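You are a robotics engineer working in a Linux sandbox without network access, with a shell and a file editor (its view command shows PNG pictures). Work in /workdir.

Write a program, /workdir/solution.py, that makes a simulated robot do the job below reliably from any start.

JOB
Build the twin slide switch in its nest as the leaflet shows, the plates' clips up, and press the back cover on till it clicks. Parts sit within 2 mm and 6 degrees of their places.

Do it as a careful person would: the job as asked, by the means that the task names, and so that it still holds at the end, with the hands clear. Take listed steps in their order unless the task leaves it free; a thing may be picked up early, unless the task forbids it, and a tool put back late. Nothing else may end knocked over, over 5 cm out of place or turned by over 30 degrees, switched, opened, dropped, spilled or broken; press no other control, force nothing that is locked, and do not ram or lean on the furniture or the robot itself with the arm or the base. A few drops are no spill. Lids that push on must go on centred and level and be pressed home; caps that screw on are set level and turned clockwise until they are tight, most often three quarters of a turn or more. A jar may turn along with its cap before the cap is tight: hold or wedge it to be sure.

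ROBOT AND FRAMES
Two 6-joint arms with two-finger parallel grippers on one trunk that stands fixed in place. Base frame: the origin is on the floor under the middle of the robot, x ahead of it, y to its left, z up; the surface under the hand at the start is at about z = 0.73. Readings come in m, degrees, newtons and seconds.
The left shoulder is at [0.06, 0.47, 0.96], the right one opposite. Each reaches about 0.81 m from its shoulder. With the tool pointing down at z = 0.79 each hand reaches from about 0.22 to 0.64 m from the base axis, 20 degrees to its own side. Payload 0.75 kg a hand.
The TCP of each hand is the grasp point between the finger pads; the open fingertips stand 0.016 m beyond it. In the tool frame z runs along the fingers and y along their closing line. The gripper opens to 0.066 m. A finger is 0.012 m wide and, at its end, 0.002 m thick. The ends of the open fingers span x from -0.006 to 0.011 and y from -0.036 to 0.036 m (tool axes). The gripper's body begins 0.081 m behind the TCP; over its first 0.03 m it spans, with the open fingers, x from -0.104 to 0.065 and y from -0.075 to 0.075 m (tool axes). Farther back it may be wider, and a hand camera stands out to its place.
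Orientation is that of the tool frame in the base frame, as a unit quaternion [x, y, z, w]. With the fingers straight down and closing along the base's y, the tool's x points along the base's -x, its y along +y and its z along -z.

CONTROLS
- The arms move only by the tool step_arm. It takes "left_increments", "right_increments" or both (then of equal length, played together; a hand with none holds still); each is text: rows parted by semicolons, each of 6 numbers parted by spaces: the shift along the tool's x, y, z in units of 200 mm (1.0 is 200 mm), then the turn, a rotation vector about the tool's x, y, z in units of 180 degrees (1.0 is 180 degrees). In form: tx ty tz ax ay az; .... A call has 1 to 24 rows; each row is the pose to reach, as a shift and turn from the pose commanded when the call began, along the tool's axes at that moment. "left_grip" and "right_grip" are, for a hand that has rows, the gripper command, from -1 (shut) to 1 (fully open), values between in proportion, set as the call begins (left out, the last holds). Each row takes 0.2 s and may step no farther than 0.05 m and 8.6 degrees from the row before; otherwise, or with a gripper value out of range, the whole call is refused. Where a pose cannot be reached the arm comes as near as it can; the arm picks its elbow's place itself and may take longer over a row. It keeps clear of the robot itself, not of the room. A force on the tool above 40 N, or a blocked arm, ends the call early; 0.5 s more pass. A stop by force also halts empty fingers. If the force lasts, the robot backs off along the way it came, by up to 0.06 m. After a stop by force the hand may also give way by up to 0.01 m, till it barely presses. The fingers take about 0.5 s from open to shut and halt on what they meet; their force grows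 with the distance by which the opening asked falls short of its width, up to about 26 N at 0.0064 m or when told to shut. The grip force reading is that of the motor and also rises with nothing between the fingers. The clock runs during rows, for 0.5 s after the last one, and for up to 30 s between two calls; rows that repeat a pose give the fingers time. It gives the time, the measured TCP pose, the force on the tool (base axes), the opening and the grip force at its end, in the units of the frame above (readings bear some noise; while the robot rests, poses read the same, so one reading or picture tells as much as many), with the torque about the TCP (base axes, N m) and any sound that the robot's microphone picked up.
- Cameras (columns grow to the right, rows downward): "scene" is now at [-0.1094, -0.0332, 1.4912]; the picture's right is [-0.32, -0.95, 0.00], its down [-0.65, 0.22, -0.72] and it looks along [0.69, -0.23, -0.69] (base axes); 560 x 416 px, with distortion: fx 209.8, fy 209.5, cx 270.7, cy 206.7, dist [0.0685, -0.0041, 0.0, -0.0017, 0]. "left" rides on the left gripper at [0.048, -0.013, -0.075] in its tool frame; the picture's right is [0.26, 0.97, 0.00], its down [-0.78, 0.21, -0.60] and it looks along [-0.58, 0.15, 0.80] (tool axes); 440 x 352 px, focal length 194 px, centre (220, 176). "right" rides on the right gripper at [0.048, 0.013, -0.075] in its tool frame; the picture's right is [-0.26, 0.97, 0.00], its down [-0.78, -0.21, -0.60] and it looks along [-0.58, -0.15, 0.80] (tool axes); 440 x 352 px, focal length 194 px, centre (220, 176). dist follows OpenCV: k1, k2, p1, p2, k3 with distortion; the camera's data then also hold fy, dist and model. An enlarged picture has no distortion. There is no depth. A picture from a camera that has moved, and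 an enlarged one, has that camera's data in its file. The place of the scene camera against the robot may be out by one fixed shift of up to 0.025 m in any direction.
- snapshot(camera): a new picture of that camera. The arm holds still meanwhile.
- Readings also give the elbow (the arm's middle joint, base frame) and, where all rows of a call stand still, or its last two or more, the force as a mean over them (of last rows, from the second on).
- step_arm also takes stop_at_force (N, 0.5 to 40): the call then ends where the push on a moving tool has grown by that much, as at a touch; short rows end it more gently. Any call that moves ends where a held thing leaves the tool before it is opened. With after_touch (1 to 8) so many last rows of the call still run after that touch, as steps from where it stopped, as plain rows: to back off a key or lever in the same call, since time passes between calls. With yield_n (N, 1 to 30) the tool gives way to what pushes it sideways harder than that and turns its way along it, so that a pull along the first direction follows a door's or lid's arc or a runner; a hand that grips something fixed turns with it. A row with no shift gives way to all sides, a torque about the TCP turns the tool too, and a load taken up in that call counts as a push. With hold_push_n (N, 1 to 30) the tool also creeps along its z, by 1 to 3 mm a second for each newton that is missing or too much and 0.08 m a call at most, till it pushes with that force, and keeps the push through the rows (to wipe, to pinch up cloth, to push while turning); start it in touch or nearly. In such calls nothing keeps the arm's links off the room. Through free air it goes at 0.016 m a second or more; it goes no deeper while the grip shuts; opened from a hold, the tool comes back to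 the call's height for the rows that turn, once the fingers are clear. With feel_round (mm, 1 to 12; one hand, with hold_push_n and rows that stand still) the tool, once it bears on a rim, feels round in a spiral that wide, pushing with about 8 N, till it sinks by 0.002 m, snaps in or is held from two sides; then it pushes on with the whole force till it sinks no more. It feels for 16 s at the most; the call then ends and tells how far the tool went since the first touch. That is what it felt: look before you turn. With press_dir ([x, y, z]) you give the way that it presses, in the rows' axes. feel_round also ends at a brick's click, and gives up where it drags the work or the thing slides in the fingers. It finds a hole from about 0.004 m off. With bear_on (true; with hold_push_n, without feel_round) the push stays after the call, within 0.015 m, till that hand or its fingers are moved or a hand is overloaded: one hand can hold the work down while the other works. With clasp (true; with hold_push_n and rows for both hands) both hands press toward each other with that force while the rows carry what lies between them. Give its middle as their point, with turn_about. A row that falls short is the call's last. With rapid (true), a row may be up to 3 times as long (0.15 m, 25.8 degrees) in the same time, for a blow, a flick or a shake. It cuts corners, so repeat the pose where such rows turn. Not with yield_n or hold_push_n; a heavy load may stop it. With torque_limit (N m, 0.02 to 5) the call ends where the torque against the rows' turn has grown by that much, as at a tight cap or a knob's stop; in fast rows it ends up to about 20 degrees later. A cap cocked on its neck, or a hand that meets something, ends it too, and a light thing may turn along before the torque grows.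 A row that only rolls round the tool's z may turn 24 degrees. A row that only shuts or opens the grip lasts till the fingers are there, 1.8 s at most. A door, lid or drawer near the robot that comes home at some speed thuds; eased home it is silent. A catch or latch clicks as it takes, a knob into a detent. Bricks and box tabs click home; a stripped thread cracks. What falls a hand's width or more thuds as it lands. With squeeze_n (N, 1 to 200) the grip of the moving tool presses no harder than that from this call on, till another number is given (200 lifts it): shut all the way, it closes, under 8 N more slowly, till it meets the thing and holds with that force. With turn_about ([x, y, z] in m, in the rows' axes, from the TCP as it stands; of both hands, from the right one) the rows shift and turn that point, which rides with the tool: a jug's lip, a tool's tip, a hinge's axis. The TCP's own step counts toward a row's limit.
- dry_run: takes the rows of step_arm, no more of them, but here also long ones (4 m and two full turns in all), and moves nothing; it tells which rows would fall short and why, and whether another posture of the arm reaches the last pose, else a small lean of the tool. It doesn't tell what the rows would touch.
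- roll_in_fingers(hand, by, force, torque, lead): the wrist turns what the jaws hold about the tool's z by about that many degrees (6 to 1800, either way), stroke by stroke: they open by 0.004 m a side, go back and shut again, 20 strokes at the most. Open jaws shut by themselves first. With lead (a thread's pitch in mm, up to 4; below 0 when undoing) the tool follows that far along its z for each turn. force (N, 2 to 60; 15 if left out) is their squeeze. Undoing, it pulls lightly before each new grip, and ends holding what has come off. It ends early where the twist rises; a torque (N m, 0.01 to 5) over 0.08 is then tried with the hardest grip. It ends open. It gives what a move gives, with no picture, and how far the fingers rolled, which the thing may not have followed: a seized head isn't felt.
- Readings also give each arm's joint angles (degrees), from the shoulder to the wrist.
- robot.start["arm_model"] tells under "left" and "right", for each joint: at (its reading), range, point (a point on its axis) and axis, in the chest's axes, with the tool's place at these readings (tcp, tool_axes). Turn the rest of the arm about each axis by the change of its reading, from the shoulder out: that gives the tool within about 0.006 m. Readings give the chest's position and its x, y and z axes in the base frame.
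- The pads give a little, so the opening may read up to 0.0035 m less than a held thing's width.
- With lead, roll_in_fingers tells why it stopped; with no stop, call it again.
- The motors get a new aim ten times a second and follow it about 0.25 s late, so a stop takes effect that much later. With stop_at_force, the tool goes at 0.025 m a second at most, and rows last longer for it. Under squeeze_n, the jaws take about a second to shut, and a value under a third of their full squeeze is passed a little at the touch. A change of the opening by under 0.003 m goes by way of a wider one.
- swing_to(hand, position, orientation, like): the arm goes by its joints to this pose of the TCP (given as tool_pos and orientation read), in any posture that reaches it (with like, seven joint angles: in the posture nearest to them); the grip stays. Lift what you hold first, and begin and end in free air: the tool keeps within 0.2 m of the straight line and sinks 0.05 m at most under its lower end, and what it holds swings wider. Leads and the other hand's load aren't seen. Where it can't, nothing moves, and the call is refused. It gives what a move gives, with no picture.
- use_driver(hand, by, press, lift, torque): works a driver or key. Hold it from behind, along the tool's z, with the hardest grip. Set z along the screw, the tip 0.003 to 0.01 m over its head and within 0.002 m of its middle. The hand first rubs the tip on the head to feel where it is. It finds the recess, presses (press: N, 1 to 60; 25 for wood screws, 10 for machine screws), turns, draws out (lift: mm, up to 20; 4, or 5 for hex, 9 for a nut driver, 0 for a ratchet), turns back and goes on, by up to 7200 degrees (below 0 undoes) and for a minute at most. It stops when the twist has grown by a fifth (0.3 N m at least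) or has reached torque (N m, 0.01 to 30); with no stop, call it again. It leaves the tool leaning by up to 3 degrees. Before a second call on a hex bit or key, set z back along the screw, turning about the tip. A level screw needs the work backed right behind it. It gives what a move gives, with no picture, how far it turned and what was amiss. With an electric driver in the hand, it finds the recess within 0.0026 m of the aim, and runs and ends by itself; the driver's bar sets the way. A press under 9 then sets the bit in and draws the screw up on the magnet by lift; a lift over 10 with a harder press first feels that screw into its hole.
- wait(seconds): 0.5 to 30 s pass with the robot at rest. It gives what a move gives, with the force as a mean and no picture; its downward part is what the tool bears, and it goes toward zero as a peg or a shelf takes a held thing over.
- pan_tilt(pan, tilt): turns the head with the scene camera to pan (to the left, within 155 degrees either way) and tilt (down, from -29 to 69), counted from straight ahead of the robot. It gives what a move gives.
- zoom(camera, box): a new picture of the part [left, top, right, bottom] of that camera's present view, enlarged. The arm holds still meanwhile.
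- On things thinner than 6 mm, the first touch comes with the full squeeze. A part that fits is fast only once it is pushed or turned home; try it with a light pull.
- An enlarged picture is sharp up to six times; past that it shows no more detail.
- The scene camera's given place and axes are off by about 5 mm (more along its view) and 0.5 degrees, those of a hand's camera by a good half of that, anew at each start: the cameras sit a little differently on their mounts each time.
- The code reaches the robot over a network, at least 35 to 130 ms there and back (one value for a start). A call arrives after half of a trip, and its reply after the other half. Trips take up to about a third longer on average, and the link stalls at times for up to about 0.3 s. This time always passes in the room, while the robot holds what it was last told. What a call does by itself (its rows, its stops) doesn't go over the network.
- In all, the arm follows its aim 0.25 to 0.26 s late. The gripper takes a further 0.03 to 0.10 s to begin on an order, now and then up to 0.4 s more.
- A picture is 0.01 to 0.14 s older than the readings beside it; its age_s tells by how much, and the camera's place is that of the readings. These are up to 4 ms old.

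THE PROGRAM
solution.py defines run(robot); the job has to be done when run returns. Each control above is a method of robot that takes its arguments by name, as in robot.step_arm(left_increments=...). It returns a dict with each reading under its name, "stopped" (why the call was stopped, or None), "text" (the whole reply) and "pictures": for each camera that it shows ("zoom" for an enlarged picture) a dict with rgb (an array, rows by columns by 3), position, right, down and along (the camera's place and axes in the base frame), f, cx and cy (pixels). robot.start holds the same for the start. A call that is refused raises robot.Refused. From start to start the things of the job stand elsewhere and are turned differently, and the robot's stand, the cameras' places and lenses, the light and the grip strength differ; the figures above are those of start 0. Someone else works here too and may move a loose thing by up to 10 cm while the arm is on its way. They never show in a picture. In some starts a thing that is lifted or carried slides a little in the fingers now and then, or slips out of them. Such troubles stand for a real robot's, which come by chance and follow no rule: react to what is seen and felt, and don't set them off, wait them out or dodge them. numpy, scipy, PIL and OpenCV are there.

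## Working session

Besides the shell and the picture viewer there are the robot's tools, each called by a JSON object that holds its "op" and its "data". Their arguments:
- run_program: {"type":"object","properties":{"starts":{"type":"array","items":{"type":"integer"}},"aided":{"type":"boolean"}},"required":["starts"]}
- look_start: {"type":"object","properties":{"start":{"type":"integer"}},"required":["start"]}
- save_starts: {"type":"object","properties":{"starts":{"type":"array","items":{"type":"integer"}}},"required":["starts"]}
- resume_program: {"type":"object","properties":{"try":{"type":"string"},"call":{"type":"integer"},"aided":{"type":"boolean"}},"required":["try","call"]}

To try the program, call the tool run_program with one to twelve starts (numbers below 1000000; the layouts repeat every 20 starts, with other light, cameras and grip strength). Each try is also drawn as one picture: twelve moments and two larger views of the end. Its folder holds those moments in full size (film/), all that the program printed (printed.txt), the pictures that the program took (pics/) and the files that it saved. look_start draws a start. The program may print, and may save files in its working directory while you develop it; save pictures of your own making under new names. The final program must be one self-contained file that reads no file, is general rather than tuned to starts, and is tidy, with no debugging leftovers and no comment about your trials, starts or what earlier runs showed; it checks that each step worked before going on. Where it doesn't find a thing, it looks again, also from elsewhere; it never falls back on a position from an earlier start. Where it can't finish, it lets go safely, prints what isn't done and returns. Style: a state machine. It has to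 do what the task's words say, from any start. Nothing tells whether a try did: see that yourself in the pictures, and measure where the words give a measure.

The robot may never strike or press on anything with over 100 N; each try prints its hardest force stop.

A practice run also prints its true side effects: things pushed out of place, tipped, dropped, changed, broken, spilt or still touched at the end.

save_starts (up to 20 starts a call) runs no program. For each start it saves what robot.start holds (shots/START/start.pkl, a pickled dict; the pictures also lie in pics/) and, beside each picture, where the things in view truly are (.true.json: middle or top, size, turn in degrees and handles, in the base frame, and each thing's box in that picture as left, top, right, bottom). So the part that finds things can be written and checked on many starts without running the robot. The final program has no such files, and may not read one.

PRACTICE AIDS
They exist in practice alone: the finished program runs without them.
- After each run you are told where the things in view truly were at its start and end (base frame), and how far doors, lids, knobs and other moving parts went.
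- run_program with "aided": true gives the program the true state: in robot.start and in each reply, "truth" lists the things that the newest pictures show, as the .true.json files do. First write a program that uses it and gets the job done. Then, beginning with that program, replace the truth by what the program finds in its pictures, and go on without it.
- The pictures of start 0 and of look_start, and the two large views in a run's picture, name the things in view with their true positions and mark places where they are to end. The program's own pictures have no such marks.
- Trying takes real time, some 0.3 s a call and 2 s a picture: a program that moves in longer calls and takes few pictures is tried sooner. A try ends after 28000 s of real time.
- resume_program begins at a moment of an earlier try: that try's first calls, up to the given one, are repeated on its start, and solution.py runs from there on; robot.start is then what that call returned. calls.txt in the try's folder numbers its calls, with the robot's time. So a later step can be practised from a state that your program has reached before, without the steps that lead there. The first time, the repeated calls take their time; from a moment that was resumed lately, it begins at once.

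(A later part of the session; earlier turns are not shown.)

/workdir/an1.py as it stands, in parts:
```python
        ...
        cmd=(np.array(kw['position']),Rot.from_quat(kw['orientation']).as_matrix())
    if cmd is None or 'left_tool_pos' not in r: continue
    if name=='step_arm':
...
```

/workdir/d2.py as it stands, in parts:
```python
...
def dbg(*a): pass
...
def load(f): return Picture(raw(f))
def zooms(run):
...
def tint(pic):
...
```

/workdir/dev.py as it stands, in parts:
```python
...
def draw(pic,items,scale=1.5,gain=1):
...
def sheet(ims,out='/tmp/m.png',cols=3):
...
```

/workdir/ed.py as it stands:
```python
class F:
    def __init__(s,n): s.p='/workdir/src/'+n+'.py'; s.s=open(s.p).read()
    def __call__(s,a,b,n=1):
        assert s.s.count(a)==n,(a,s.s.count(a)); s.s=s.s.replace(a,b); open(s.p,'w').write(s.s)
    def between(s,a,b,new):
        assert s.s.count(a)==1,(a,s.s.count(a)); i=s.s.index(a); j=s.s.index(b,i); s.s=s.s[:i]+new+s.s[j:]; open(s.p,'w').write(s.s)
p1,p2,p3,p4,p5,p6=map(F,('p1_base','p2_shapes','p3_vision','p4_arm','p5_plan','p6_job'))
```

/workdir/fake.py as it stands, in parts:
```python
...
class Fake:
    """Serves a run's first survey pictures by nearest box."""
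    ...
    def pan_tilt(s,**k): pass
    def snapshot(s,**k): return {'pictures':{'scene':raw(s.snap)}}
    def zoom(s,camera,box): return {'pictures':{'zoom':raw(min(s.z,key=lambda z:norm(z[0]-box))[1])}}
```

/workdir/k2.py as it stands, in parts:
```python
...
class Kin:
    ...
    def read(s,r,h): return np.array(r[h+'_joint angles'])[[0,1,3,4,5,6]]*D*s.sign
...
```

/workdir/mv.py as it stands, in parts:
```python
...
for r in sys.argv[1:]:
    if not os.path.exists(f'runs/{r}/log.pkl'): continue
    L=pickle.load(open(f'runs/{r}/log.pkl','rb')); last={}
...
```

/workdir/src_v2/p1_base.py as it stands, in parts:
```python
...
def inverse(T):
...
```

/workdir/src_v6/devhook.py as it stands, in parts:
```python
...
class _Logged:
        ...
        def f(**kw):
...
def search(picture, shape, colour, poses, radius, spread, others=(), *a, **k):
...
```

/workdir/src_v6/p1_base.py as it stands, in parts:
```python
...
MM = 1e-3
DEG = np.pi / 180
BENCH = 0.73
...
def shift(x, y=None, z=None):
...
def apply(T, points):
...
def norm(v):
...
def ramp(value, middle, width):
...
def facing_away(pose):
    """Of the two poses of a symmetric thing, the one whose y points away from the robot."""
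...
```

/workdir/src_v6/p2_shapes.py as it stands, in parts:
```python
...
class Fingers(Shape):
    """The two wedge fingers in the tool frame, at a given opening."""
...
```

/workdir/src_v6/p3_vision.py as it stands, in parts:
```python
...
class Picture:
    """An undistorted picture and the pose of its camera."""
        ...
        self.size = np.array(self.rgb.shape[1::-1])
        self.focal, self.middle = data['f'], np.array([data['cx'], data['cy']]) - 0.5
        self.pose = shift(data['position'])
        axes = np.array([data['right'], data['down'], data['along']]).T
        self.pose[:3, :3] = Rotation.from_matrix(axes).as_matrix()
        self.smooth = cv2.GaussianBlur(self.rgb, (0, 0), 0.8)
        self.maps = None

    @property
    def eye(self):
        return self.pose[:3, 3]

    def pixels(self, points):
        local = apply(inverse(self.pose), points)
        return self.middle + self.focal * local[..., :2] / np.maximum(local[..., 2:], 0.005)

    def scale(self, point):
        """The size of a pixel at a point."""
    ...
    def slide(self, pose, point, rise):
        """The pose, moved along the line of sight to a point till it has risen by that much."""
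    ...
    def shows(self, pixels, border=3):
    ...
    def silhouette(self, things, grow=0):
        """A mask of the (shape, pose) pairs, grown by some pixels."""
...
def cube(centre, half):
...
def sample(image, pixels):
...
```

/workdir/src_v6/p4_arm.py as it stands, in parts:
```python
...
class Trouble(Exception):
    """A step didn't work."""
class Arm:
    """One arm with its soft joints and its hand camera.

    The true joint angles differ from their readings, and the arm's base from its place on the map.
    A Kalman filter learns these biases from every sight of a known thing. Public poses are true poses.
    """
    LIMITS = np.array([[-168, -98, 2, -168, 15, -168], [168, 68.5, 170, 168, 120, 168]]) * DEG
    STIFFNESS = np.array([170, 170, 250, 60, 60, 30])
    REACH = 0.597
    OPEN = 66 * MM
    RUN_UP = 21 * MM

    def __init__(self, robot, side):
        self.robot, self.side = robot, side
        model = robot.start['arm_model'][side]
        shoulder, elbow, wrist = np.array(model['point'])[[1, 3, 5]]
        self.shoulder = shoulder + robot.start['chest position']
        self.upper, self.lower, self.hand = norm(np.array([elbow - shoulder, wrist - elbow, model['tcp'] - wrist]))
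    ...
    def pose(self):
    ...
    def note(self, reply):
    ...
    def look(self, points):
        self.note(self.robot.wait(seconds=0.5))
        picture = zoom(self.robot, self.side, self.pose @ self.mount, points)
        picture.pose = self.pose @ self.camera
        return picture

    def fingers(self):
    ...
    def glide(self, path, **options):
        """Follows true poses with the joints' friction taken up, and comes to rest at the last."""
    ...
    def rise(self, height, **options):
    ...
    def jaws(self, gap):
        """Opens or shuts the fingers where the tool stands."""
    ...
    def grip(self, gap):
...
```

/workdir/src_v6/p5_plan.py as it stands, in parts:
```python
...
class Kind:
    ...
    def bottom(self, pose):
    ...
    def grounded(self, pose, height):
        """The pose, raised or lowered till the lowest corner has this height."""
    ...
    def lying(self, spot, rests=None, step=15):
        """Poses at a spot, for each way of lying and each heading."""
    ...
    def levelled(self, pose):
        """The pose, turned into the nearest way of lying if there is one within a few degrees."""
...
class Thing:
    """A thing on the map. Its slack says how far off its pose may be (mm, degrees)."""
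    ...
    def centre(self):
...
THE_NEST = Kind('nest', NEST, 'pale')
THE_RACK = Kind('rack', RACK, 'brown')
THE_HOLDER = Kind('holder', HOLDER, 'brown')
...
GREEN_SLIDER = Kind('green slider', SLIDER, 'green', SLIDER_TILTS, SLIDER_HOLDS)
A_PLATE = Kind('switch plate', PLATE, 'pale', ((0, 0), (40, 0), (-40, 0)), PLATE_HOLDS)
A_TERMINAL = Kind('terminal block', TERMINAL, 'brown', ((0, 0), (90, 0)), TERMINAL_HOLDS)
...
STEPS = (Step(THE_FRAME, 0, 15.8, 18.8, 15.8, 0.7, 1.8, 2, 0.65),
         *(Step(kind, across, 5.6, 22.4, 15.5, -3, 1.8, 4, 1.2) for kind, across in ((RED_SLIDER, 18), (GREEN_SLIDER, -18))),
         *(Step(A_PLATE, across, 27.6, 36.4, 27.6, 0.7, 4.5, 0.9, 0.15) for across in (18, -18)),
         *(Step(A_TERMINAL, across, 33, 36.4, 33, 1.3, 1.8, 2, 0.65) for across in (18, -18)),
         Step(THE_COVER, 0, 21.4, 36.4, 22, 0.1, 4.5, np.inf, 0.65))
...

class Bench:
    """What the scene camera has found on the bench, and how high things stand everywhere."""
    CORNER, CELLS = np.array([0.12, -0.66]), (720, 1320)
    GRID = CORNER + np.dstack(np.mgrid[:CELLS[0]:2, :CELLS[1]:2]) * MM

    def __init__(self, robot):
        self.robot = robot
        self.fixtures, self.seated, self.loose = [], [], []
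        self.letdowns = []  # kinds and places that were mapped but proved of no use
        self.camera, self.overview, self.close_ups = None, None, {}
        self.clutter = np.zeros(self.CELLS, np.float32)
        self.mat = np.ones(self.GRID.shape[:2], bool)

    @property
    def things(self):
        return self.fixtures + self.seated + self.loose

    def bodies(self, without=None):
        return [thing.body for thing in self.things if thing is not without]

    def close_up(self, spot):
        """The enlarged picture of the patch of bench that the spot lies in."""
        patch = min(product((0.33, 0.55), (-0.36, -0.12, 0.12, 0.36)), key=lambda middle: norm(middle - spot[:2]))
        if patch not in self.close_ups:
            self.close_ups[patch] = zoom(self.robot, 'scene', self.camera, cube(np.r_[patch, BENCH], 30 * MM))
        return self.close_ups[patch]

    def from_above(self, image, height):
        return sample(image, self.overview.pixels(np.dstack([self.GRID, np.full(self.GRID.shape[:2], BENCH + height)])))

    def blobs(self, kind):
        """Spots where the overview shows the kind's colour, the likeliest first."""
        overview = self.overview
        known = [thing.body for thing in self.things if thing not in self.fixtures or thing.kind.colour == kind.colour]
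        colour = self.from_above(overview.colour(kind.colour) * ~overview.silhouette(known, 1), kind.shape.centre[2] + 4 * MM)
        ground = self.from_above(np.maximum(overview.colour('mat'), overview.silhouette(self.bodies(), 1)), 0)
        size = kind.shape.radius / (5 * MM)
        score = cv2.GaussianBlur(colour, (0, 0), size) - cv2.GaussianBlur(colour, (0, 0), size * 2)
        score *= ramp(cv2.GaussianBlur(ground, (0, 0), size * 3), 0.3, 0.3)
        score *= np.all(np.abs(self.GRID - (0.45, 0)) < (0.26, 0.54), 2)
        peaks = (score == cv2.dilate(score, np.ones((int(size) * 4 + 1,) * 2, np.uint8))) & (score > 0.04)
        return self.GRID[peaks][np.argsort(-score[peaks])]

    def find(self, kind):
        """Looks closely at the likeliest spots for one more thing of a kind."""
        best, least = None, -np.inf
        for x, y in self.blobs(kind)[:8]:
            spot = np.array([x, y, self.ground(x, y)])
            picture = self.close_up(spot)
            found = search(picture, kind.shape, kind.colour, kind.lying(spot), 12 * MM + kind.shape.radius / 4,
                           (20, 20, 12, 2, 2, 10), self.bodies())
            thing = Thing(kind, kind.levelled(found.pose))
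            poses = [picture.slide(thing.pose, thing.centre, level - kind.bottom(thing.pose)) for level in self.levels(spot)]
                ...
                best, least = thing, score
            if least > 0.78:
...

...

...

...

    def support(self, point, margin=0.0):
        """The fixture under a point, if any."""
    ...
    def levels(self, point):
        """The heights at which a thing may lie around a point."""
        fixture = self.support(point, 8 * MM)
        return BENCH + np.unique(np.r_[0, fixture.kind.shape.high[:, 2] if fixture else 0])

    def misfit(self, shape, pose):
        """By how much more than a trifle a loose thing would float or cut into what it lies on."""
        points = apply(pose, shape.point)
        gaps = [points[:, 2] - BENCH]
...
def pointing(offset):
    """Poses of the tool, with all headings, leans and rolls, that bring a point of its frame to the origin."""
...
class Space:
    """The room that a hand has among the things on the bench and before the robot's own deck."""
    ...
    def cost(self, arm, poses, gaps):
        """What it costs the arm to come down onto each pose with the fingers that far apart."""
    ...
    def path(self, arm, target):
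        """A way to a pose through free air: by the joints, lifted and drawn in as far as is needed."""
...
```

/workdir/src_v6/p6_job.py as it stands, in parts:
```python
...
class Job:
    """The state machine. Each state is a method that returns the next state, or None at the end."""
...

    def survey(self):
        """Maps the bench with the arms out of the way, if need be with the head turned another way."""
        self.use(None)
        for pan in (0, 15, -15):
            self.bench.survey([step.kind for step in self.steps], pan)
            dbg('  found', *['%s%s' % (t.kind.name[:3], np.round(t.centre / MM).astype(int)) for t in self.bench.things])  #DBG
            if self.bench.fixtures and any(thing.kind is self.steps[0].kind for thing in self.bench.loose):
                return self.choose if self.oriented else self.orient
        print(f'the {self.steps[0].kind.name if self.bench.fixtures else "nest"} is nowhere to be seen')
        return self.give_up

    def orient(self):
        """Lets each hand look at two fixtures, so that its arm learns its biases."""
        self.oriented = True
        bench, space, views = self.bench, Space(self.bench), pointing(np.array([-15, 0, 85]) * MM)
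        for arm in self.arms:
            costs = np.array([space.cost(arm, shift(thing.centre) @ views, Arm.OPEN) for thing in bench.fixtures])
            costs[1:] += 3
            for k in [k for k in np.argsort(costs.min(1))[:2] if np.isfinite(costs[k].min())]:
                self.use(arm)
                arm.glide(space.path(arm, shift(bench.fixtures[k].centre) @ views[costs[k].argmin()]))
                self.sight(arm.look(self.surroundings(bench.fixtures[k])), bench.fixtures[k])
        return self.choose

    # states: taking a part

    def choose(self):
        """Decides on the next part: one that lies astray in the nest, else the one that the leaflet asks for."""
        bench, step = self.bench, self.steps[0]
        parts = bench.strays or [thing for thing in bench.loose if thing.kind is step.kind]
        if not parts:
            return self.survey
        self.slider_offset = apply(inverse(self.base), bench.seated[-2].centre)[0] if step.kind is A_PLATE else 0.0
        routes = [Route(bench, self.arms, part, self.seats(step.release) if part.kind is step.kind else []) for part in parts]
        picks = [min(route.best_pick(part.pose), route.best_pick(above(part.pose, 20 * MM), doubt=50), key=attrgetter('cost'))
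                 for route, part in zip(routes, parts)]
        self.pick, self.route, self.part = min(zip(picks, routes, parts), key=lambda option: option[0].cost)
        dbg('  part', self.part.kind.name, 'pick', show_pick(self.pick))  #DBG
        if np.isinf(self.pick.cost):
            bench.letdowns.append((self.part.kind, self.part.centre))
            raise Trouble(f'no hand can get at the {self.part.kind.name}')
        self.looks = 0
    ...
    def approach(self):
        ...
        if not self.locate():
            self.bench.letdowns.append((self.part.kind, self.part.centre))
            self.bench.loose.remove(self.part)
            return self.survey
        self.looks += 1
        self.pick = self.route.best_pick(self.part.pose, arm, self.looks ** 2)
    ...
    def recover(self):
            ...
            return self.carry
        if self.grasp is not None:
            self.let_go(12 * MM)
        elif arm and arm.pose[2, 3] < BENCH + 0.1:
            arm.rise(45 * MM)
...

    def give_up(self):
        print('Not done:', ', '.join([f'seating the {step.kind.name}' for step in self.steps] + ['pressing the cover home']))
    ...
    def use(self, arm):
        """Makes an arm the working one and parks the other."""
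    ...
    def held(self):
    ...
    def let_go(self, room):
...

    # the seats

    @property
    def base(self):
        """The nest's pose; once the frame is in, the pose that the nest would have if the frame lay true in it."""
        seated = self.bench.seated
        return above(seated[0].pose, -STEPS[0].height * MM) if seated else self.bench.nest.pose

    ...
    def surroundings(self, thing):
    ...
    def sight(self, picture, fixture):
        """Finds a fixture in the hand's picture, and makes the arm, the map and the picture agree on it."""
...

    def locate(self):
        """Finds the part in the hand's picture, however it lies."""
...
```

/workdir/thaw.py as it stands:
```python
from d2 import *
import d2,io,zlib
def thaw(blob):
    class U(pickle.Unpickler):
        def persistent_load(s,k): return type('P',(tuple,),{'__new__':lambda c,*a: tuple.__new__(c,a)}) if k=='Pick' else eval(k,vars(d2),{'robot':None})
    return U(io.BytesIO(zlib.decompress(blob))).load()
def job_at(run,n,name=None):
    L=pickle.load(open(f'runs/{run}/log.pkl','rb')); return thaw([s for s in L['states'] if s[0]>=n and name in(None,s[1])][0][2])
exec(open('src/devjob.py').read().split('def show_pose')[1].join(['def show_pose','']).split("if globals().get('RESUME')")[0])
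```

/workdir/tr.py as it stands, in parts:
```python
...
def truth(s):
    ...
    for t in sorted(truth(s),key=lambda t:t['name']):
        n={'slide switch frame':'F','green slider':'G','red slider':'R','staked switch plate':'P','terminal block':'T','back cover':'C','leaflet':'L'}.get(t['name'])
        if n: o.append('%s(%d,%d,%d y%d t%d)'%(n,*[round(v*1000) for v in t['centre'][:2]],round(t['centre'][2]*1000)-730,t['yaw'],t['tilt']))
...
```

```bash
cd /workdir && cat > a_.py <<'E'
from ed import *
p4("""            self.note(self.robot.wait(seconds=0.5))
            self.extra_lag += learn * np.array([way < 0, way > 0]) * np.clip(self.aim - self.q, -DEG, DEG)
""","""            self.note(self.robot.wait(seconds=0.5))
            if self.pose[2, 3] < target[2, 3] + 3 * MM:
                self.extra_lag += learn * np.array([way < 0, way > 0]) * (self.aim - self.q)
                self.extra_lag = np.clip(self.extra_lag, -self.MOST_LAG, self.MOST_LAG)
""")
p4("""    REACH = 0.597
""","""    MOST_LAG = np.array([0.2, 0.25, 0.5, 0.4, 0.6, 0.5]) * DEG
    REACH = 0.597
""")
p5.between('''class Bench:''','''    @property
    def nest(self):''','''class Bench:
    """What the cameras have found on the bench, and how high things stand everywhere."""
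    CORNER, CELLS = np.array([0.12, -0.66]), (720, 1320)
    GRID = CORNER + np.dstack(np.mgrid[:CELLS[0]:2, :CELLS[1]:2]) * MM
    PATCHES = list(product((0.33, 0.55), (-0.36, -0.12, 0.12, 0.36), [BENCH]))
    FIXTURES = [THE_NEST, THE_RACK, THE_HOLDER]

    def __init__(self, robot):
        self.robot = robot
        self.fixtures, self.seated, self.loose = [], [], []
        self.letdowns = []  # kinds and places that were mapped but proved of no use
        self.camera, self.close_ups = None, {}
        self.clutter = np.zeros(self.CELLS, np.float32)
        self.mat = np.ones(self.GRID.shape[:2], bool)

    @property
    def things(self):
        return self.fixtures + self.seated + self.loose

    def bodies(self, without=None):
        return [thing.body for thing in self.things if thing is not without]

    def lacks(self, kind, wanted):
        return sum(thing.kind is kind for thing in self.fixtures + self.loose) < (self.FIXTURES + wanted).count(kind)

    def complete(self, wanted):
        return not any(self.lacks(kind, wanted) for kind in self.FIXTURES + wanted)

    def close_up(self, spot):
        """The scene camera's enlarged picture of the patch of bench that the spot lies in."""
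        patch = min(self.PATCHES, key=lambda middle: norm(middle - spot))
        if patch not in self.close_ups:
            self.close_ups[patch] = zoom(self.robot, 'scene', self.camera, cube(patch, 30 * MM))
        return self.close_ups[patch]

    def from_above(self, picture, image, height):
        return sample(image, picture.pixels(np.dstack([self.GRID, np.full(self.GRID.shape[:2], BENCH + height)])))

    def blobs(self, kind, picture, fingers):
        """Spots where a picture shows the kind's colour, the likeliest first."""
        known = [thing.body for thing in self.things if thing not in self.fixtures or thing.kind.colour == kind.colour]
        unknown = np.pad(~picture.silhouette(known + fingers, 1)[1:-1, 1:-1], 1)
        colour = self.from_above(picture, picture.colour(kind.colour) * unknown, kind.shape.centre[2] + 4 * MM)
        ground = self.from_above(picture, np.maximum(picture.colour('mat'), picture.silhouette(self.bodies() + fingers, 1)), 0)
        size = kind.shape.radius / (5 * MM)
        score = cv2.GaussianBlur(colour, (0, 0), size) - cv2.GaussianBlur(colour, (0, 0), size * 2)
        score *= ramp(cv2.GaussianBlur(ground, (0, 0), size * 3), 0.3, 0.3)
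        score *= np.all(np.abs(self.GRID - (0.45, 0)) < (0.26, 0.54), 2)
        peaks = (score == cv2.dilate(score, np.ones((int(size) * 4 + 1,) * 2, np.uint8))) & (score > 0.04)
        return self.GRID[peaks][np.argsort(-score[peaks])]

    def find(self, kind, overview, fingers):
        """Looks closely at the likeliest spots for one more thing of a kind. A picture with fingers in it is close enough."""
        best, least = [], 0.55 if fingers else 0.35
        rivals = self.loose + [thing for thing in self.seated if thing.kind is kind]
        for x, y in self.blobs(kind, overview, fingers)[:8]:
            spot = np.array([x, y, self.ground(x, y)])
            picture = overview if fingers else self.close_up(spot)
            found = search(picture, kind.shape, kind.colour, kind.lying(spot), 12 * MM + kind.shape.radius / 4,
                           (20, 20, 12, 2, 2, 10), self.bodies() + fingers)
            thing = Thing(kind, kind.levelled(found.pose))
            poses = [picture.slide(thing.pose, thing.centre, level - kind.bottom(thing.pose)) for level in self.levels(spot)]
            thing.pose = min(poses, key=lambda pose: self.misfit(kind.shape, pose) - pose[2, 3] / 100)
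            score = found.quality - 0.2 * sum(other is kind and norm(thing.centre - place) < 20 * MM for other, place in self.letdowns)
            dbg('    candidate', kind.name, np.round(thing.centre / MM), 'q %.2f seen %.2f' % found[1:3]) if fingers else None  #DBG
            if score > least and all(norm(thing.centre - other.centre) > 12 * MM for other in rivals):
                best, least = [thing], score
            if least > 0.78:
                break
        return best

    def stock(self, wanted, picture, fingers):
        """Adds what the picture shows of the fixtures and wanted parts that are not on the map."""
        for kind in self.FIXTURES:
            if self.lacks(kind, wanted) and (self.fixtures or kind is THE_NEST):
                self.fixtures += [Thing(kind, facing_away(thing.pose)) for thing in self.find(kind, picture, fingers)]
        for kind in sorted(wanted, key=lambda kind: -kind.shape.radius):
            if self.lacks(kind, wanted):
                self.loose += self.find(kind, picture, fingers)

    def review(self, wanted, picture, fingers):
        """Maps what a hand's picture shows. That counts for more than what was seen before."""
        former, self.loose = self.loose, []
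        self.stock(wanted, picture, [fingers])
        fresh = list(self.loose)
        for thing in sorted(former, key=lambda thing: picture.shows(picture.pixels(thing.centre))):
            if self.lacks(thing.kind, wanted) and all(norm(thing.centre - other.centre) > 15 * MM for other in fresh):
                self.loose.append(thing)
        dbg('  review', *['%s%s' % (t.kind.name[:3], np.round(t.centre / MM).astype(int)) for t in fresh], '| dropped', *['%s%s' % (t.kind.name[:3], np.round(t.centre / MM).astype(int)) for t in former if t not in self.loose])  #DBG

    def survey(self, wanted):
        """Maps the fixtures, the wanted parts and whatever else is in the way, by the scene camera.
        Things on the fixtures are hard to see from afar and stay on the map."""
        self.robot.pan_tilt(pan=0, tilt=50)
        self.camera, self.close_ups = Picture(self.robot.snapshot(camera='scene')['pictures']['scene']).pose, {}
        overview = zoom(self.robot, 'scene', self.camera, [(x, y, BENCH) for x in (0.35, 0.7) for y in (-0.5, 0.5)])
        self.loose = [thing for thing in self.loose if self.support(thing.centre)]
        self.stock(wanted, overview, [])
        free = cv2.medianBlur(np.maximum(overview.colour('mat'), overview.silhouette(self.bodies(), 3)), 5)
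        self.mat = self.from_above(overview, free, 0) > 0.4
        solid, clutter = np.maximum.accumulate(self.mat), np.zeros(self.mat.shape, np.float32)
        for height in np.array([2, 8, 16, 26, 40, 60, 90, 130, 200]) * MM:
            solid = solid & (self.from_above(overview, free, height) < 0.4)
            clutter[solid] = height
        self.clutter = cv2.resize(clutter, self.CELLS[::-1], interpolation=cv2.INTER_NEAREST)

''')
p5('''        fixture = self.support(point, 8 * MM)
        return BENCH + np.unique(np.r_[0, fixture.kind.shape.high[:, 2] if fixture else 0])
''','''        fixture = self.support(point, 8 * MM)
        tops = [fixture.kind.shape.high[:, 2]] if fixture else []
        tops += [np.round(apply(thing.pose, thing.kind.shape.high)[:, 2] - BENCH, 3) for thing in self.seated if fixture is self.nest]
        levels = np.unique(np.concatenate([[0], *tops]))
        return BENCH + levels[np.diff(levels, prepend=-1) > 2 * MM]
''')
p6.between('''    def survey(self):''','''    # states: taking a part''','''    def survey(self):
        """Maps the bench with the arms out of the way."""
        self.use(None)
        self.bench.survey(self.wanted)
        dbg('  found', *['%s%s' % (t.kind.name[:3], np.round(t.centre / MM).astype(int)) for t in self.bench.things])  #DBG
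        return self.orient if self.bench.fixtures and not self.oriented else self.scout

    def orient(self):
        """Lets each hand look at two fixtures, so that its arm learns its biases, and at what lies on them."""
        self.oriented = True
        bench, space, views = self.bench, Space(self.bench), pointing(np.array([-15, 0, 85]) * MM)
        for arm in self.arms:
            costs = np.array([space.cost(arm, shift(thing.centre) @ views, Arm.OPEN) for thing in bench.fixtures])
            costs[1:] += 3
            for k in [k for k in np.argsort(costs.min(1))[:2] if np.isfinite(costs[k].min())]:
                self.use(arm)
                arm.glide(space.path(arm, shift(bench.fixtures[k].centre) @ views[costs[k].argmin()]))
                picture = arm.look(self.surroundings(bench.fixtures[k]))
                if self.sight(picture, bench.fixtures[k]):
                    bench.review(self.wanted, picture, arm.fingers())
        return self.scout

    def scout(self):
        """Searches the bench with the hands' cameras, patch by patch, while something is missing from the map."""
        bench, views = self.bench, pointing(np.array([-60, 0, 130]) * MM)
        middle = bench.nest.centre if bench.fixtures else (0.5, 0, BENCH)
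        for patch in sorted(bench.PATCHES, key=lambda patch: norm(np.subtract(patch, middle))):
            if bench.complete(self.wanted):
                break
            space, poses = Space(bench), shift(patch) @ views
            costs = np.array([space.cost(arm, poses, Arm.OPEN) + (arm is not self.arm) for arm in self.arms])
            side, k = np.unravel_index(costs.argmin(), costs.shape)
            if np.isfinite(costs[side, k]):
                arm = self.use(self.arms[side])
                arm.glide(space.path(arm, poses[k]), **arm.grip(Arm.OPEN))
                self.look_around(patch)
        if bench.fixtures and any(thing.kind is self.steps[0].kind for thing in bench.loose):
            return self.choose if self.oriented else self.orient
        print(f'the {self.steps[0].kind.name if bench.fixtures else "nest"} is nowhere to be seen')
        return self.give_up

''')
p6('''            bench.letdowns.append((self.part.kind, self.part.centre))
            raise''','''            self.forget_part()
            raise''')
p6('''            self.bench.letdowns.append((self.part.kind, self.part.centre))
            self.bench.loose.remove(self.part)
            return self.survey
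''','''            self.forget_part()
            arm.rise(40 * MM)
            self.look_around(self.part.centre)
            return self.choose if self.bench.complete(self.wanted) else self.survey
''')
p6('''    def locate(self):''','''    def look_around(self, spot):
        self.bench.review(self.wanted, self.arm.look(cube(spot, 80 * MM)), self.arm.fingers())

    def forget_part(self):
        self.bench.letdowns.append((self.part.kind, self.part.centre))
        self.bench.loose.remove(self.part)

    def locate(self):''')
p6('''    # the seats

''','''    # the seats

    @property
    def wanted(self):
        return [step.kind for step in self.steps]

''')
p6.between('''        if self.grasp is not None:
            self.let_go(12 * MM)
        elif arm''','''    def give_up''','''        if self.grasp is not None and self.part not in self.bench.loose:
            # The part has slipped out, and is looked for where it should have fallen.
            self.part.pose = self.part.kind.grounded(self.held, self.bench.ground(*self.held[:2, 3]))
            self.bench.loose.append(self.part)
        if self.grasp is not None:
            self.let_go(12 * MM)
            return self.choose
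        if arm and arm.pose[2, 3] < BENCH + 0.1:
            arm.rise(45 * MM)
        return self.survey if self.steps else self.check_click

''')
E
python3 a_.py && cat > t_rv.py <<'E'
# offline: first survey, then review on the orient pictures (with the logged camera poses)
import d2
from fake import *
from thaw import thaw
notes=[]
d2.dbg=lambda *a: notes.append(' '.join(map(str,a)))
for run in sys.argv[1:]:
    F=Fake(run); L=F.L; t0=time.time()
    try: job=thaw([s for s in L['states'] if s[1]=='choose'][0][2])
    except Exception as e: print(run,'skip',repr(e)[:50]); continue
    B=Bench(F); B.fixtures=job.bench.fixtures; B.loose=job.bench.loose; T=truth(int(run.split('start')[1])%20)
    a=[s[0] for s in L['states'] if s[1]=='orient'][0]; b=[s[0] for s in L['states'] if s[1]=='choose'][0]
    Zs=dict(zip([n for n,c in enumerate(L['calls']) if c[0]=='zoom'],zooms(run))); o=run
    nest=np.array([.49,round((B.nest.centre[1]+.08)/.05)*.05-.08,0]); off=(B.nest.centre-nest)*[1,1,0]
    for tag in [n for n in Zs if a<n<=b]:
        r=[r for r in L['fits'] if r['tag']==tag][-1]; pic=load(Zs[tag]); pic.pose=r['cam']; f=r['others'][0]
        fx=[t for t in B.fixtures if t.kind.shape is vars(d2)[r['shape']]][0]; corr=fx.pose@inverse(facing_away(r['pose'])); corr=corr if norm(corr[:3,3])<.1 else np.eye(4)
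        pic.pose=corr@pic.pose; notes.clear(); former=list(B.loose)
        B.review([s.kind for s in STEPS],pic,(Fingers(f[0][1]),corr@f[1])); o+=' |%d%s'%(tag,r['shape'][0])
        for n in notes:
            if 'candidate' in n:
                c=np.array(n.split('[')[1].split(']')[0].split(),float)*MM-off; q=float(n.split(' q ')[1].split()[0]); name=n.split()[1]
                d=min(norm(t['centre']-c) for t in T if {'switch':'switch plate','back':'cover','frame':'switch frame'}.get(name,name) in t['name'])
                if d<8*MM: o+=' %s%.2f'%(name[:2],q)
                elif q>.42: o+=' %s!%.2f(%d)'%(name[:2].upper(),q,d/MM)
    bad=[(t.kind.name[:3],int(min(norm(x['centre']-t.centre+off) for x in T)/MM)) for t in B.loose if min(norm(x['centre']-t.centre+off) for x in T)>9*MM]
    print(o,'=> n%d'%len(B.loose),bad,'%.0fs'%(time.time()-t0),flush=True)
E
export OMP_NUM_THREADS=1 OPENBLAS_NUM_THREADS=1; python3 t_rv.py $(ls runs | grep '^032') > /tmp/a.txt & python3 t_rv.py $(ls runs | grep '^031') > /tmp/b.txt; wait; cat /tmp/a.txt /tmp/b.txt
```

```text
032_start15516 |23N te0.44 te0.44 gr0.83 |26H fr0.09 |32N gr0.79 SW!0.44(12) SW!0.44(12) |35R sw0.93 sw0.87 => n8 [('fra', 9)] 12s
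032_start20100 |23N te0.46 te0.46 re0.45 |26H gr0.85 |32N te0.25 te0.25 re0.94 SW!0.50(160) SW!0.50(160) |36R sw0.83 sw0.90 => n8 [] 13s
032_start21201 |23N te0.47 te0.47 gr0.52 |26H |32N te0.64 re0.47 gr0.72 |35R SW!0.49(91) sw0.86 SW!0.49(91) => n8 [('swi', 34)] 24s
032_start22303 |23N te0.43 TE!0.44(127) te0.43 TE!0.44(127) |26H re0.52 |32N gr0.21 |35R sw0.82 sw0.77 => n8 [('fra', 9)] 12s
032_start23406 |24N GR!0.85(14) |27H |33N re0.38 gr0.38 |36R sw0.63 sw0.70 sw0.63 => n8 [('gre', 14)] 20s
032_start24513 |22N fr0.44 TE!0.44(182) TE!0.44(182) gr0.31 SW!0.57(95) SW!0.51(161) SW!0.52(162) |25H fr0.52 |31N fr0.47 gr0.57 SW!0.46(196) SW!0.46(196) |34R sw0.88 SW!0.85(8) => n8 [] 19s
032_start25618 |23N re0.72 |26H |32N re0.83 gr0.89 |35R sw0.85 sw0.87 => n8 [('bac', 9)] 18s
032_start26719 |24N TE!0.49(8) TE!0.49(8) TE!0.53(81) TE!0.49(8) TE!0.49(8) TE!0.53(81) SW!0.46(86) SW!0.51(107) SW!0.46(86) SW!0.51(107) |27H |33N te0.82 |36R sw0.85 SW!0.95(9) => n8 [('swi', 9)] 18s
031_start11102 |23N |26H |32N te0.53 te0.53 gr0.87 |35R te0.87 sw0.89 sw0.75 => n8 [('bac', 9)] 15s
031_start12207 |22N fr0.57 |25H gr0.65 |31N re0.71 |34R sw0.82 SW!0.85(38) => n8 [('swi', 38)] 13s
031_start13311 |23N re0.57 |26H gr0.58 |32R te0.55 te0.56 sw0.78 sw0.77 sw0.77 => n8 [] 12s
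031_start14412 |22N re0.83 |25H gr0.88 |31N re0.56 |34R re0.90 sw0.85 sw0.93 => n8 [] 13s
031_start15516 |23N te0.42 te0.42 gr0.84 |26H fr0.13 |32N gr0.81 SW!0.43(10) SW!0.43(10) |35R sw0.94 sw0.85 => n8 [('fra', 9)] 13s
031_start16617 |24N RE!0.49(10) |27H fr0.10 SW!0.43(432) SW!0.43(432) |33N te0.43 te0.43 |36R sw0.81 sw0.89 => n8 [] 16s
031_start17709 |24N GR!0.63(8) |27H re0.42 |33N gr0.86 |36R sw0.91 SW!0.88(8) => n8 [] 12s
031_start18805 |24N re0.74 |27H gr0.90 |33N re0.80 |37R sw0.87 sw0.88 => n8 [] 15s
```

```bash
cd /workdir && python3 - <<'E'
s=open('t_rv.py').read()
s=s.replace("T=truth(int(run.split('start')[1])%20)","T=list({(x['name'],tuple(np.round(x['centre'],2))):x for c in L['calls'][:38] for x in c[2].get('truth',[])}.values())")
s=s.replace("if d<8*MM","if d<11*MM").replace(">9*MM",">11*MM").replace("elif q>.42","elif q>.48").replace("o+=' %s%.2f'%(name[:2],q)","o+=' %s%.2f'%(name[:2],q)*(name=='switch' or q>.55)")
s=s.replace("        for n in notes:","        if os.environ.get('V')==str(tag): print(*notes,sep='\\n'); sheet([draw(pic,[t.body for t in B.loose],1.5),cv2.resize(tint(pic),None,fx=1.5,fy=1.5)],2)\n        for n in notes:")
open('t_rv.py','w').write(s)
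E
export OMP_NUM_THREADS=1 OPENBLAS_NUM_THREADS=1; V=35 python3 t_rv.py 032_start21201
```

```text
    candidate back cover [496.  -4. 757.] q 0.23 seen 0.90
    candidate back cover [632. -13. 743.] q 0.30 seen 0.08
    candidate frame [631. -12. 740.] q 0.10 seen 0.16
    candidate frame [481.   6. 754.] q 0.15 seen 0.52
    candidate switch plate [600.   0. 737.] q 0.49 seen 0.60
    candidate switch plate [471.  -1. 746.] q 0.86 seen 1.00
    candidate switch plate [600.   0. 737.] q 0.49 seen 0.60
    candidate switch plate [511. -19. 751.] q 0.26 seen 0.88
    candidate switch plate [509.  13. 743.] q 0.25 seen 1.00
    candidate switch plate [458. -23. 746.] q 0.25 seen 0.87
  review swi[471  -1 746] | dropped swi[439  10 743]
032_start21201 |23N |26H |32N te0.64 gr0.72 |35R SW!0.49(91) sw0.86 SW!0.49(91) => n8 [('swi', 34)] 21s
```

View /tmp/m.png

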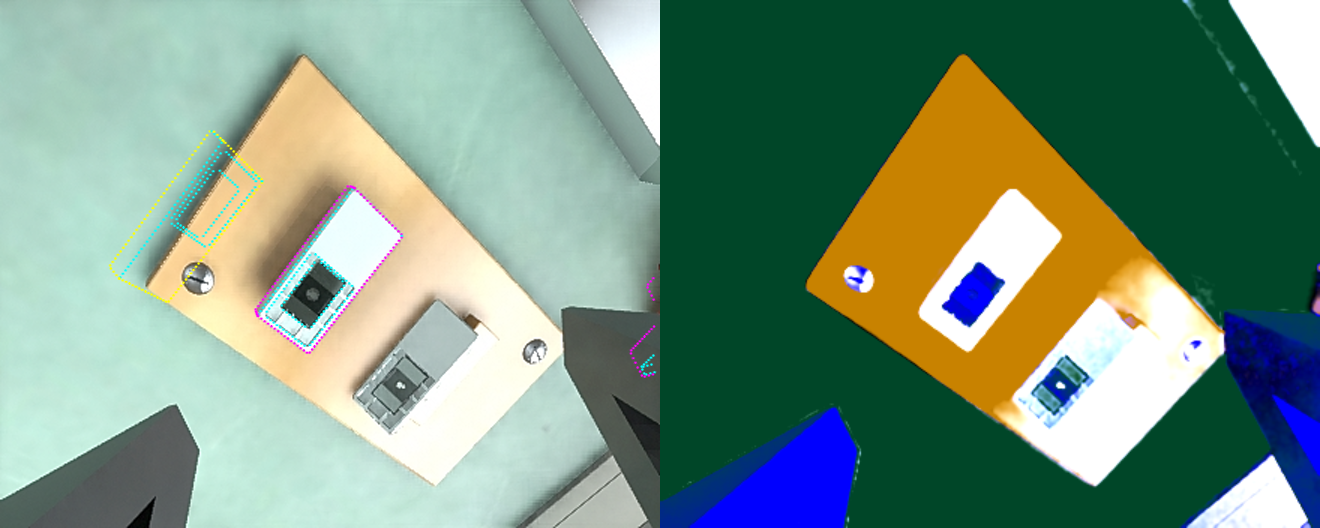

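```bash
cd /workdir && cat > t_sq.py <<'E'
# scene survey: quality of true things (lowest) and of false candidates (highest)
import d2
from fake import *
_s=d2.search; rec=[]
def S(pic,shape,col,*a,**k):
    r=_s(pic,shape,col,*a,**k); rec.append((shape,col,r)); return r
d2.search=S
for run in sys.argv[1:]:
    rec.clear(); F=Fake(run); L=F.L
    if len(F.z)<3: continue
    B=Bench(F); B.standard=.35; B.survey([s.kind for s in STEPS])
    T=list({(x['name'],tuple(np.round(x['centre'],2))):x for c in L['calls'][:38] for x in c[2].get('truth',[])}.values())
    nest=np.array([.49,round((B.nest.centre[1]+.08)/.05)*.05-.08,0]); off=(B.nest.centre-nest)*[1,1,0]; o=run[:3]+run[9:]
    for kind in dict.fromkeys(Bench.FIXTURES+[s.kind for s in STEPS]):
        rs=[(apply(r.pose,sh.centre)-off,r.quality) for sh,c,r in rec if sh is kind.shape and c==kind.colour]
        if kind in Bench.FIXTURES: tr=[nest+{'nest':(0,0,.74),'rack':(.005,-.125,.737),'holder':(.005,.232,.738)}[kind.name]]
        else: tr=[np.array(t['centre']) for t in T if {'swit':'switch plate','back':'cover','fram':'switch frame'}.get(kind.name[:4],kind.name) in t['name']]
        for t in tr:
            q=max([q for c,q in rs if norm(c-t)<.016],default=0)
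            if q<.6: o+=' %s%.2f'%(kind.name[:2],q)
        q=max([q for c,q in rs if all(norm(c-t)>=.016 for t in tr)],default=0)
        if q>.42: o+=' %s!%.2f'%(kind.name[:2].upper(),q)
    print(o,flush=True)
E
export OMP_NUM_THREADS=1 OPENBLAS_NUM_THREADS=1; python3 t_sq.py $(ls runs | grep '^032\|^030\|^028') > /tmp/a.txt 2>&1 & python3 t_sq.py $(ls runs | grep '^031\|^029\|^027') > /tmp/b.txt 2>&1; wait; cat /tmp/a.txt /tmp/b.txt | tr '\n' ';'
```

```text
02811 RA!0.50;02812 RA!0.52;02816 RA!0.49;02817 RA!0.53 ba0.00 BA!0.78;02818 ne0.00 NE!0.91 RA!0.50;02819 RA!0.51;0285 ne0.00 NE!0.77 RA!0.45;0287 RA!0.52;0301040 ne0.00 NE!0.80 RA!0.53 fr0.00 FR!0.83 sw0.49;0302041 RA!0.53;0303046 ne0.00 NE!0.92 RA!0.51;0304053 NE!0.47 RA!0.54 gr0.47;0305049;0306064 RA!0.47;0307055 RA!0.53 BA!0.45;0308078 ne0.00 NE!0.90 RA!0.50 fr0.00 FR!0.81 ba0.00 BA!0.77;03215516 ne0.00 NE!0.90 RA!0.49 fr0.00 FR!0.86 ba0.00 BA!0.87;03220100 RA!0.53;03221201 ra0.58 gr0.00 sw0.00 sw0.00 SW!0.51 BA!0.49;03222303 ne0.00 NE!0.83 RA!0.51 ba0.00 BA!0.62;03223406 NE!0.65 gr0.00 sw0.41 sw0.00 SW!0.50 BA!0.47;03224513 NE!0.45 RA!0.50 gr0.56;03225618 ne0.00 NE!0.95 ra0.00 RA!0.85 fr0.00 FR!0.87 ba0.00 BA!0.76;03226719 ne0.00 NE!0.86 RA!0.53;0270 NE!0.66;0271 ne0.00 NE!0.95 ra0.00 RA!0.87 fr0.00 FR!0.86 ba0.00 BA!0.86;02714 RA!0.42;02715;0272 ne0.00 NE!0.85 ra0.00 RA!0.71 sw0.46 ba0.00 BA!0.75;0273;0274 RA!0.49 re0.58;0276 ne0.00 NE!0.95 RA!0.51 fr0.00 FR!0.83;02921 RA!0.52;02922 RA!0.50;02925 RA!0.51;02929 RA!0.53;02932 RA!0.51;02936 RA!0.49;02937 NE!0.57 BA!0.50;02939 ne0.00 NE!0.90 RA!0.50 fr0.00 FR!0.87;03111102 ne0.00 NE!0.91 fr0.00 FR!0.86 ba0.00 BA!0.79;03112207 RA!0.53;03113311 RA!0.50;03114412 RA!0.44 sw0.57;03115516 ne0.00 NE!0.90 RA!0.48 ba0.00 BA!0.87;03116617 ne0.00 NE!0.90 RA!0.48;03117709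 RA!0.47;03118805 sw0.58 ba0.60 BA!0.47;
```

```bash
cd /workdir && cat > a_.py <<'E'
from ed import *
p5("best, least = [], 0.55 if fingers else 0.35","best, least = [], self.standard")
p5("""        self.camera, self.close_ups = None, {}
""","""        self.standard = 0.56  # the quality that a sighting must have to get onto the map
        self.camera, self.close_ups = None, {}
""")
p6("""        print(f'the {self.steps[0].kind.name if bench.fixtures else "nest"} is nowhere to be seen')
        return self.give_up
""","""        print(f'the {self.steps[0].kind.name if bench.fixtures else "nest"} is nowhere to be seen')
        bench.standard -= 0.1
        return self.survey if bench.standard > 0.3 else self.give_up
""")
p6('''        """Searches the bench with the hands' cameras, patch by patch, while something is missing from the map."""
''','''        """Searches the bench with the hands' cameras, patch by patch, while something is missing from the map.
        If what is needed next doesn't turn up, everything is looked at again with less strict eyes."""
''')
E
python3 a_.py; export OMP_NUM_THREADS=1 OPENBLAS_NUM_THREADS=1; python3 t_rv.py $(ls runs | grep '^029') > /tmp/a.txt & python3 t_rv.py $(ls runs | grep '^030') 032_start24513 > /tmp/b.txt; wait; cat /tmp/a.txt /tmp/b.txt
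```

```text
029_start21 |23N re0.75 gr0.78 |26H |32N te0.58 re0.69 gr0.83 |35R sw0.84 sw0.86 => n8 [] 13s
029_start22 |23N te0.72 |26H |32N sw0.36 sw0.36 |35R sw0.85 sw0.81 => n8 [] 14s
029_start25 |25N sw0.55 sw0.55 |28H gr0.85 |34N re0.91 |38R sw0.91 sw0.91 => n8 [] 11s
029_start29 |24N |27H re0.58 |33N gr0.84 |36R sw0.86 sw0.87 => n8 [] 11s
029_start32 |22N re0.84 |25H gr0.88 |31N re0.79 |34R re0.89 sw0.84 sw0.88 => n8 [] 15s
029_start36 |23N gr0.85 |26H |32N gr0.65 sw0.56 sw0.56 |35R sw0.87 sw0.87 => n8 [] 14s
029_start37 |24N RE!0.49(12) |27H |33N te0.56 |36R sw0.83 sw0.90 => n8 [] 12s
029_start39 |23N te0.56 |26H |32N te0.74 sw0.18 sw0.18 |35R sw0.87 sw0.89 => n8 [] 16s
030_start1040 |23N re0.66 sw0.33 sw0.33 |26H |32N RE!0.79(14) |35R sw0.75 sw0.76 sw0.75 => n8 [('red', 14)] 17s
030_start2041 |23N te0.68 gr0.87 |26H |32N te0.58 re0.64 gr0.80 |35R sw0.82 sw0.88 => n8 [] 17s
030_start3046 |24N GR!0.90(13) |27H |33N re0.73 gr0.86 |36R sw0.91 sw0.78 => n8 [] 9s
030_start4053 |22N |25H |31N re0.73 |34R sw0.84 sw0.87 => n8 [] 13s
030_start5049 |23N |26H |32N |35R sw0.85 sw0.88 => n8 [] 9s
030_start6064 |24N re0.58 |27H |33N re0.61 sw0.22 sw0.22 |36R sw0.84 sw0.89 => n8 [] 17s
030_start7055 |23N sw0.38 sw0.38 |26H gr0.56 |32N |36R sw0.91 sw0.87 => n8 [] 15s
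030_start8078 |23N re0.71 gr0.68 |26H |32N re0.77 gr0.87 |35R sw0.78 sw0.84 => n8 [('bac', 12)] 21s
032_start24513 |22N SW!0.57(95) SW!0.51(161) SW!0.52(162) |25H |31N gr0.57 |34R sw0.88 sw0.85 => n8 [] 17s
```

```bash
cd /workdir && cat > a_.py <<'E'
from ed import *
p5("""            poses = [picture.slide(thing.pose, thing.centre, level - kind.bottom(thing.pose)) for level in self.levels(spot)]
            thing.pose = min(poses, key=lambda pose: self.misfit(kind.shape, pose) - pose[2, 3] / 100)
""","""            rises = self.levels(spot) - kind.bottom(thing.pose)
            poses = [picture.slide(thing.pose, thing.centre, rise) for rise in rises]
            odds = np.abs(rises) / 3 if fingers else -rises / 100
            thing.pose = poses[np.argmin(odds + [self.misfit(kind.shape, pose) for pose in poses])]
""")
E
python3 a_.py; export OMP_NUM_THREADS=1 OPENBLAS_NUM_THREADS=1; python3 t_rv.py 030_start3046 032_start23406 030_start1040 & V=22 python3 t_rv.py 032_start24513 | grep 'plate\|review'; wait
```

```text
030_start3046 |24N gr0.90 |27H |33N re0.73 gr0.86 |36R sw0.91 sw0.78 => n8 [] 9s
    candidate switch plate [542. -34. 738.] q 0.25 seen 0.94
    candidate switch plate [511. 165. 737.] q 0.25 seen 0.78
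    candidate switch plate [551.  31. 737.] q 0.57 seen 0.31
    candidate switch plate [548.  98. 737.] q 0.51 seen 0.32
    candidate switch plate [542. -34. 738.] q 0.25 seen 0.94
    candidate switch plate [511. 165. 737.] q 0.25 seen 0.78
    candidate switch plate [548.  99. 737.] q 0.52 seen 0.33
  review swi[551  31 737] | dropped swi[527 -61 751]
032_start23406 |24N gr0.85 |27H |33N |36R sw0.63 sw0.70 sw0.63 => n8 [] 18s
030_start1040 |23N re0.66 sw0.33 sw0.33 |26H |32N RE!0.79(14) |35R sw0.75 sw0.76 sw0.75 => n8 [('red', 14)] 16s
```

View /tmp/m.png

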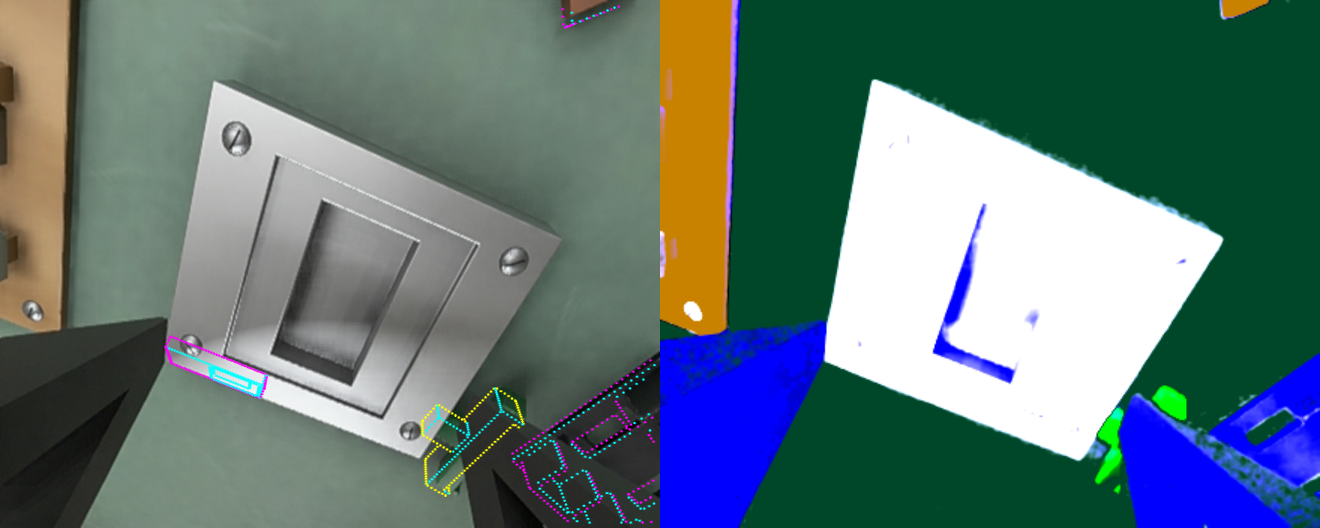

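```bash
cd /workdir && cat > a_.py <<'E'
from ed import *
p5("""            score = found.quality - 0.2 * sum(other is kind and norm(thing.centre - place) < 20 * MM for other, place in self.letdowns)
""","""            letdowns = sum(other is kind and norm(thing.centre - place) < 20 * MM for other, place in self.letdowns)
            score = found.quality * min(1, found.seen / 0.6) - 0.2 * letdowns
""")
E
python3 a_.py; python3 - <<'E'
import pickle
P=[pickle.load(open(f'runs/{r}/log.pkl','rb'))['calls'][0][2]['left_tool_pos'] for r in ('032_start21201','032_start23406')]
open('drops.py','w').write('''

# ---- practice harness: lets the held part fall once in some steps
_SPARE = %r
_plan = {}
def _drop(job, phase):
    if not _plan:
        p = job.robot.start['left_tool_pos']; g = np.random.default_rng(int(abs(p[0] * 1e4 + p[1] * 1e7 + p[2] * 1e9)))
        _plan['-'] = None
        if min(norm(np.subtract(p, s)) for s in _SPARE) > 0.002:
            _plan.update({n: g.choice(['lift', 'carry', 'carry', 'hover', 'low']) for n in g.choice(np.arange(1, 9), 4, replace=False)})
    if _plan.get(len(job.steps)) == phase:
        del _plan[len(job.steps)]
        dbg('TROUBLE DROP', phase, np.round(job.held[:3, 3] / MM)); job.arm.jaws(job.pick.width + 8 * MM); job.arm.jaws(0)
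        raise Trouble('dropped')
_carry, _align, _insert = Job.carry, Job.align, Job.insert
def carry(self):
    _drop(self, 'lift')
    if _plan.get(len(self.steps)) == 'carry':
        glide = Arm.glide
        def part(arm, path, **k):
            Arm.glide = glide; glide(arm, path[:1 + int(len(path) * np.random.default_rng(len(path)).uniform(0.2, 0.8))]); _drop(self, 'carry')
        Arm.glide = part
    return _carry(self)
def align(self):
    _drop(self, 'hover'); return _align(self)
def insert(self):
    _drop(self, 'low'); return _insert(self)
Job.carry, Job.align, Job.insert = carry, align, insert
'''%P)
E
./build.sh dev drops.py
```

```text
 1792 12089 96973 solution.py
```

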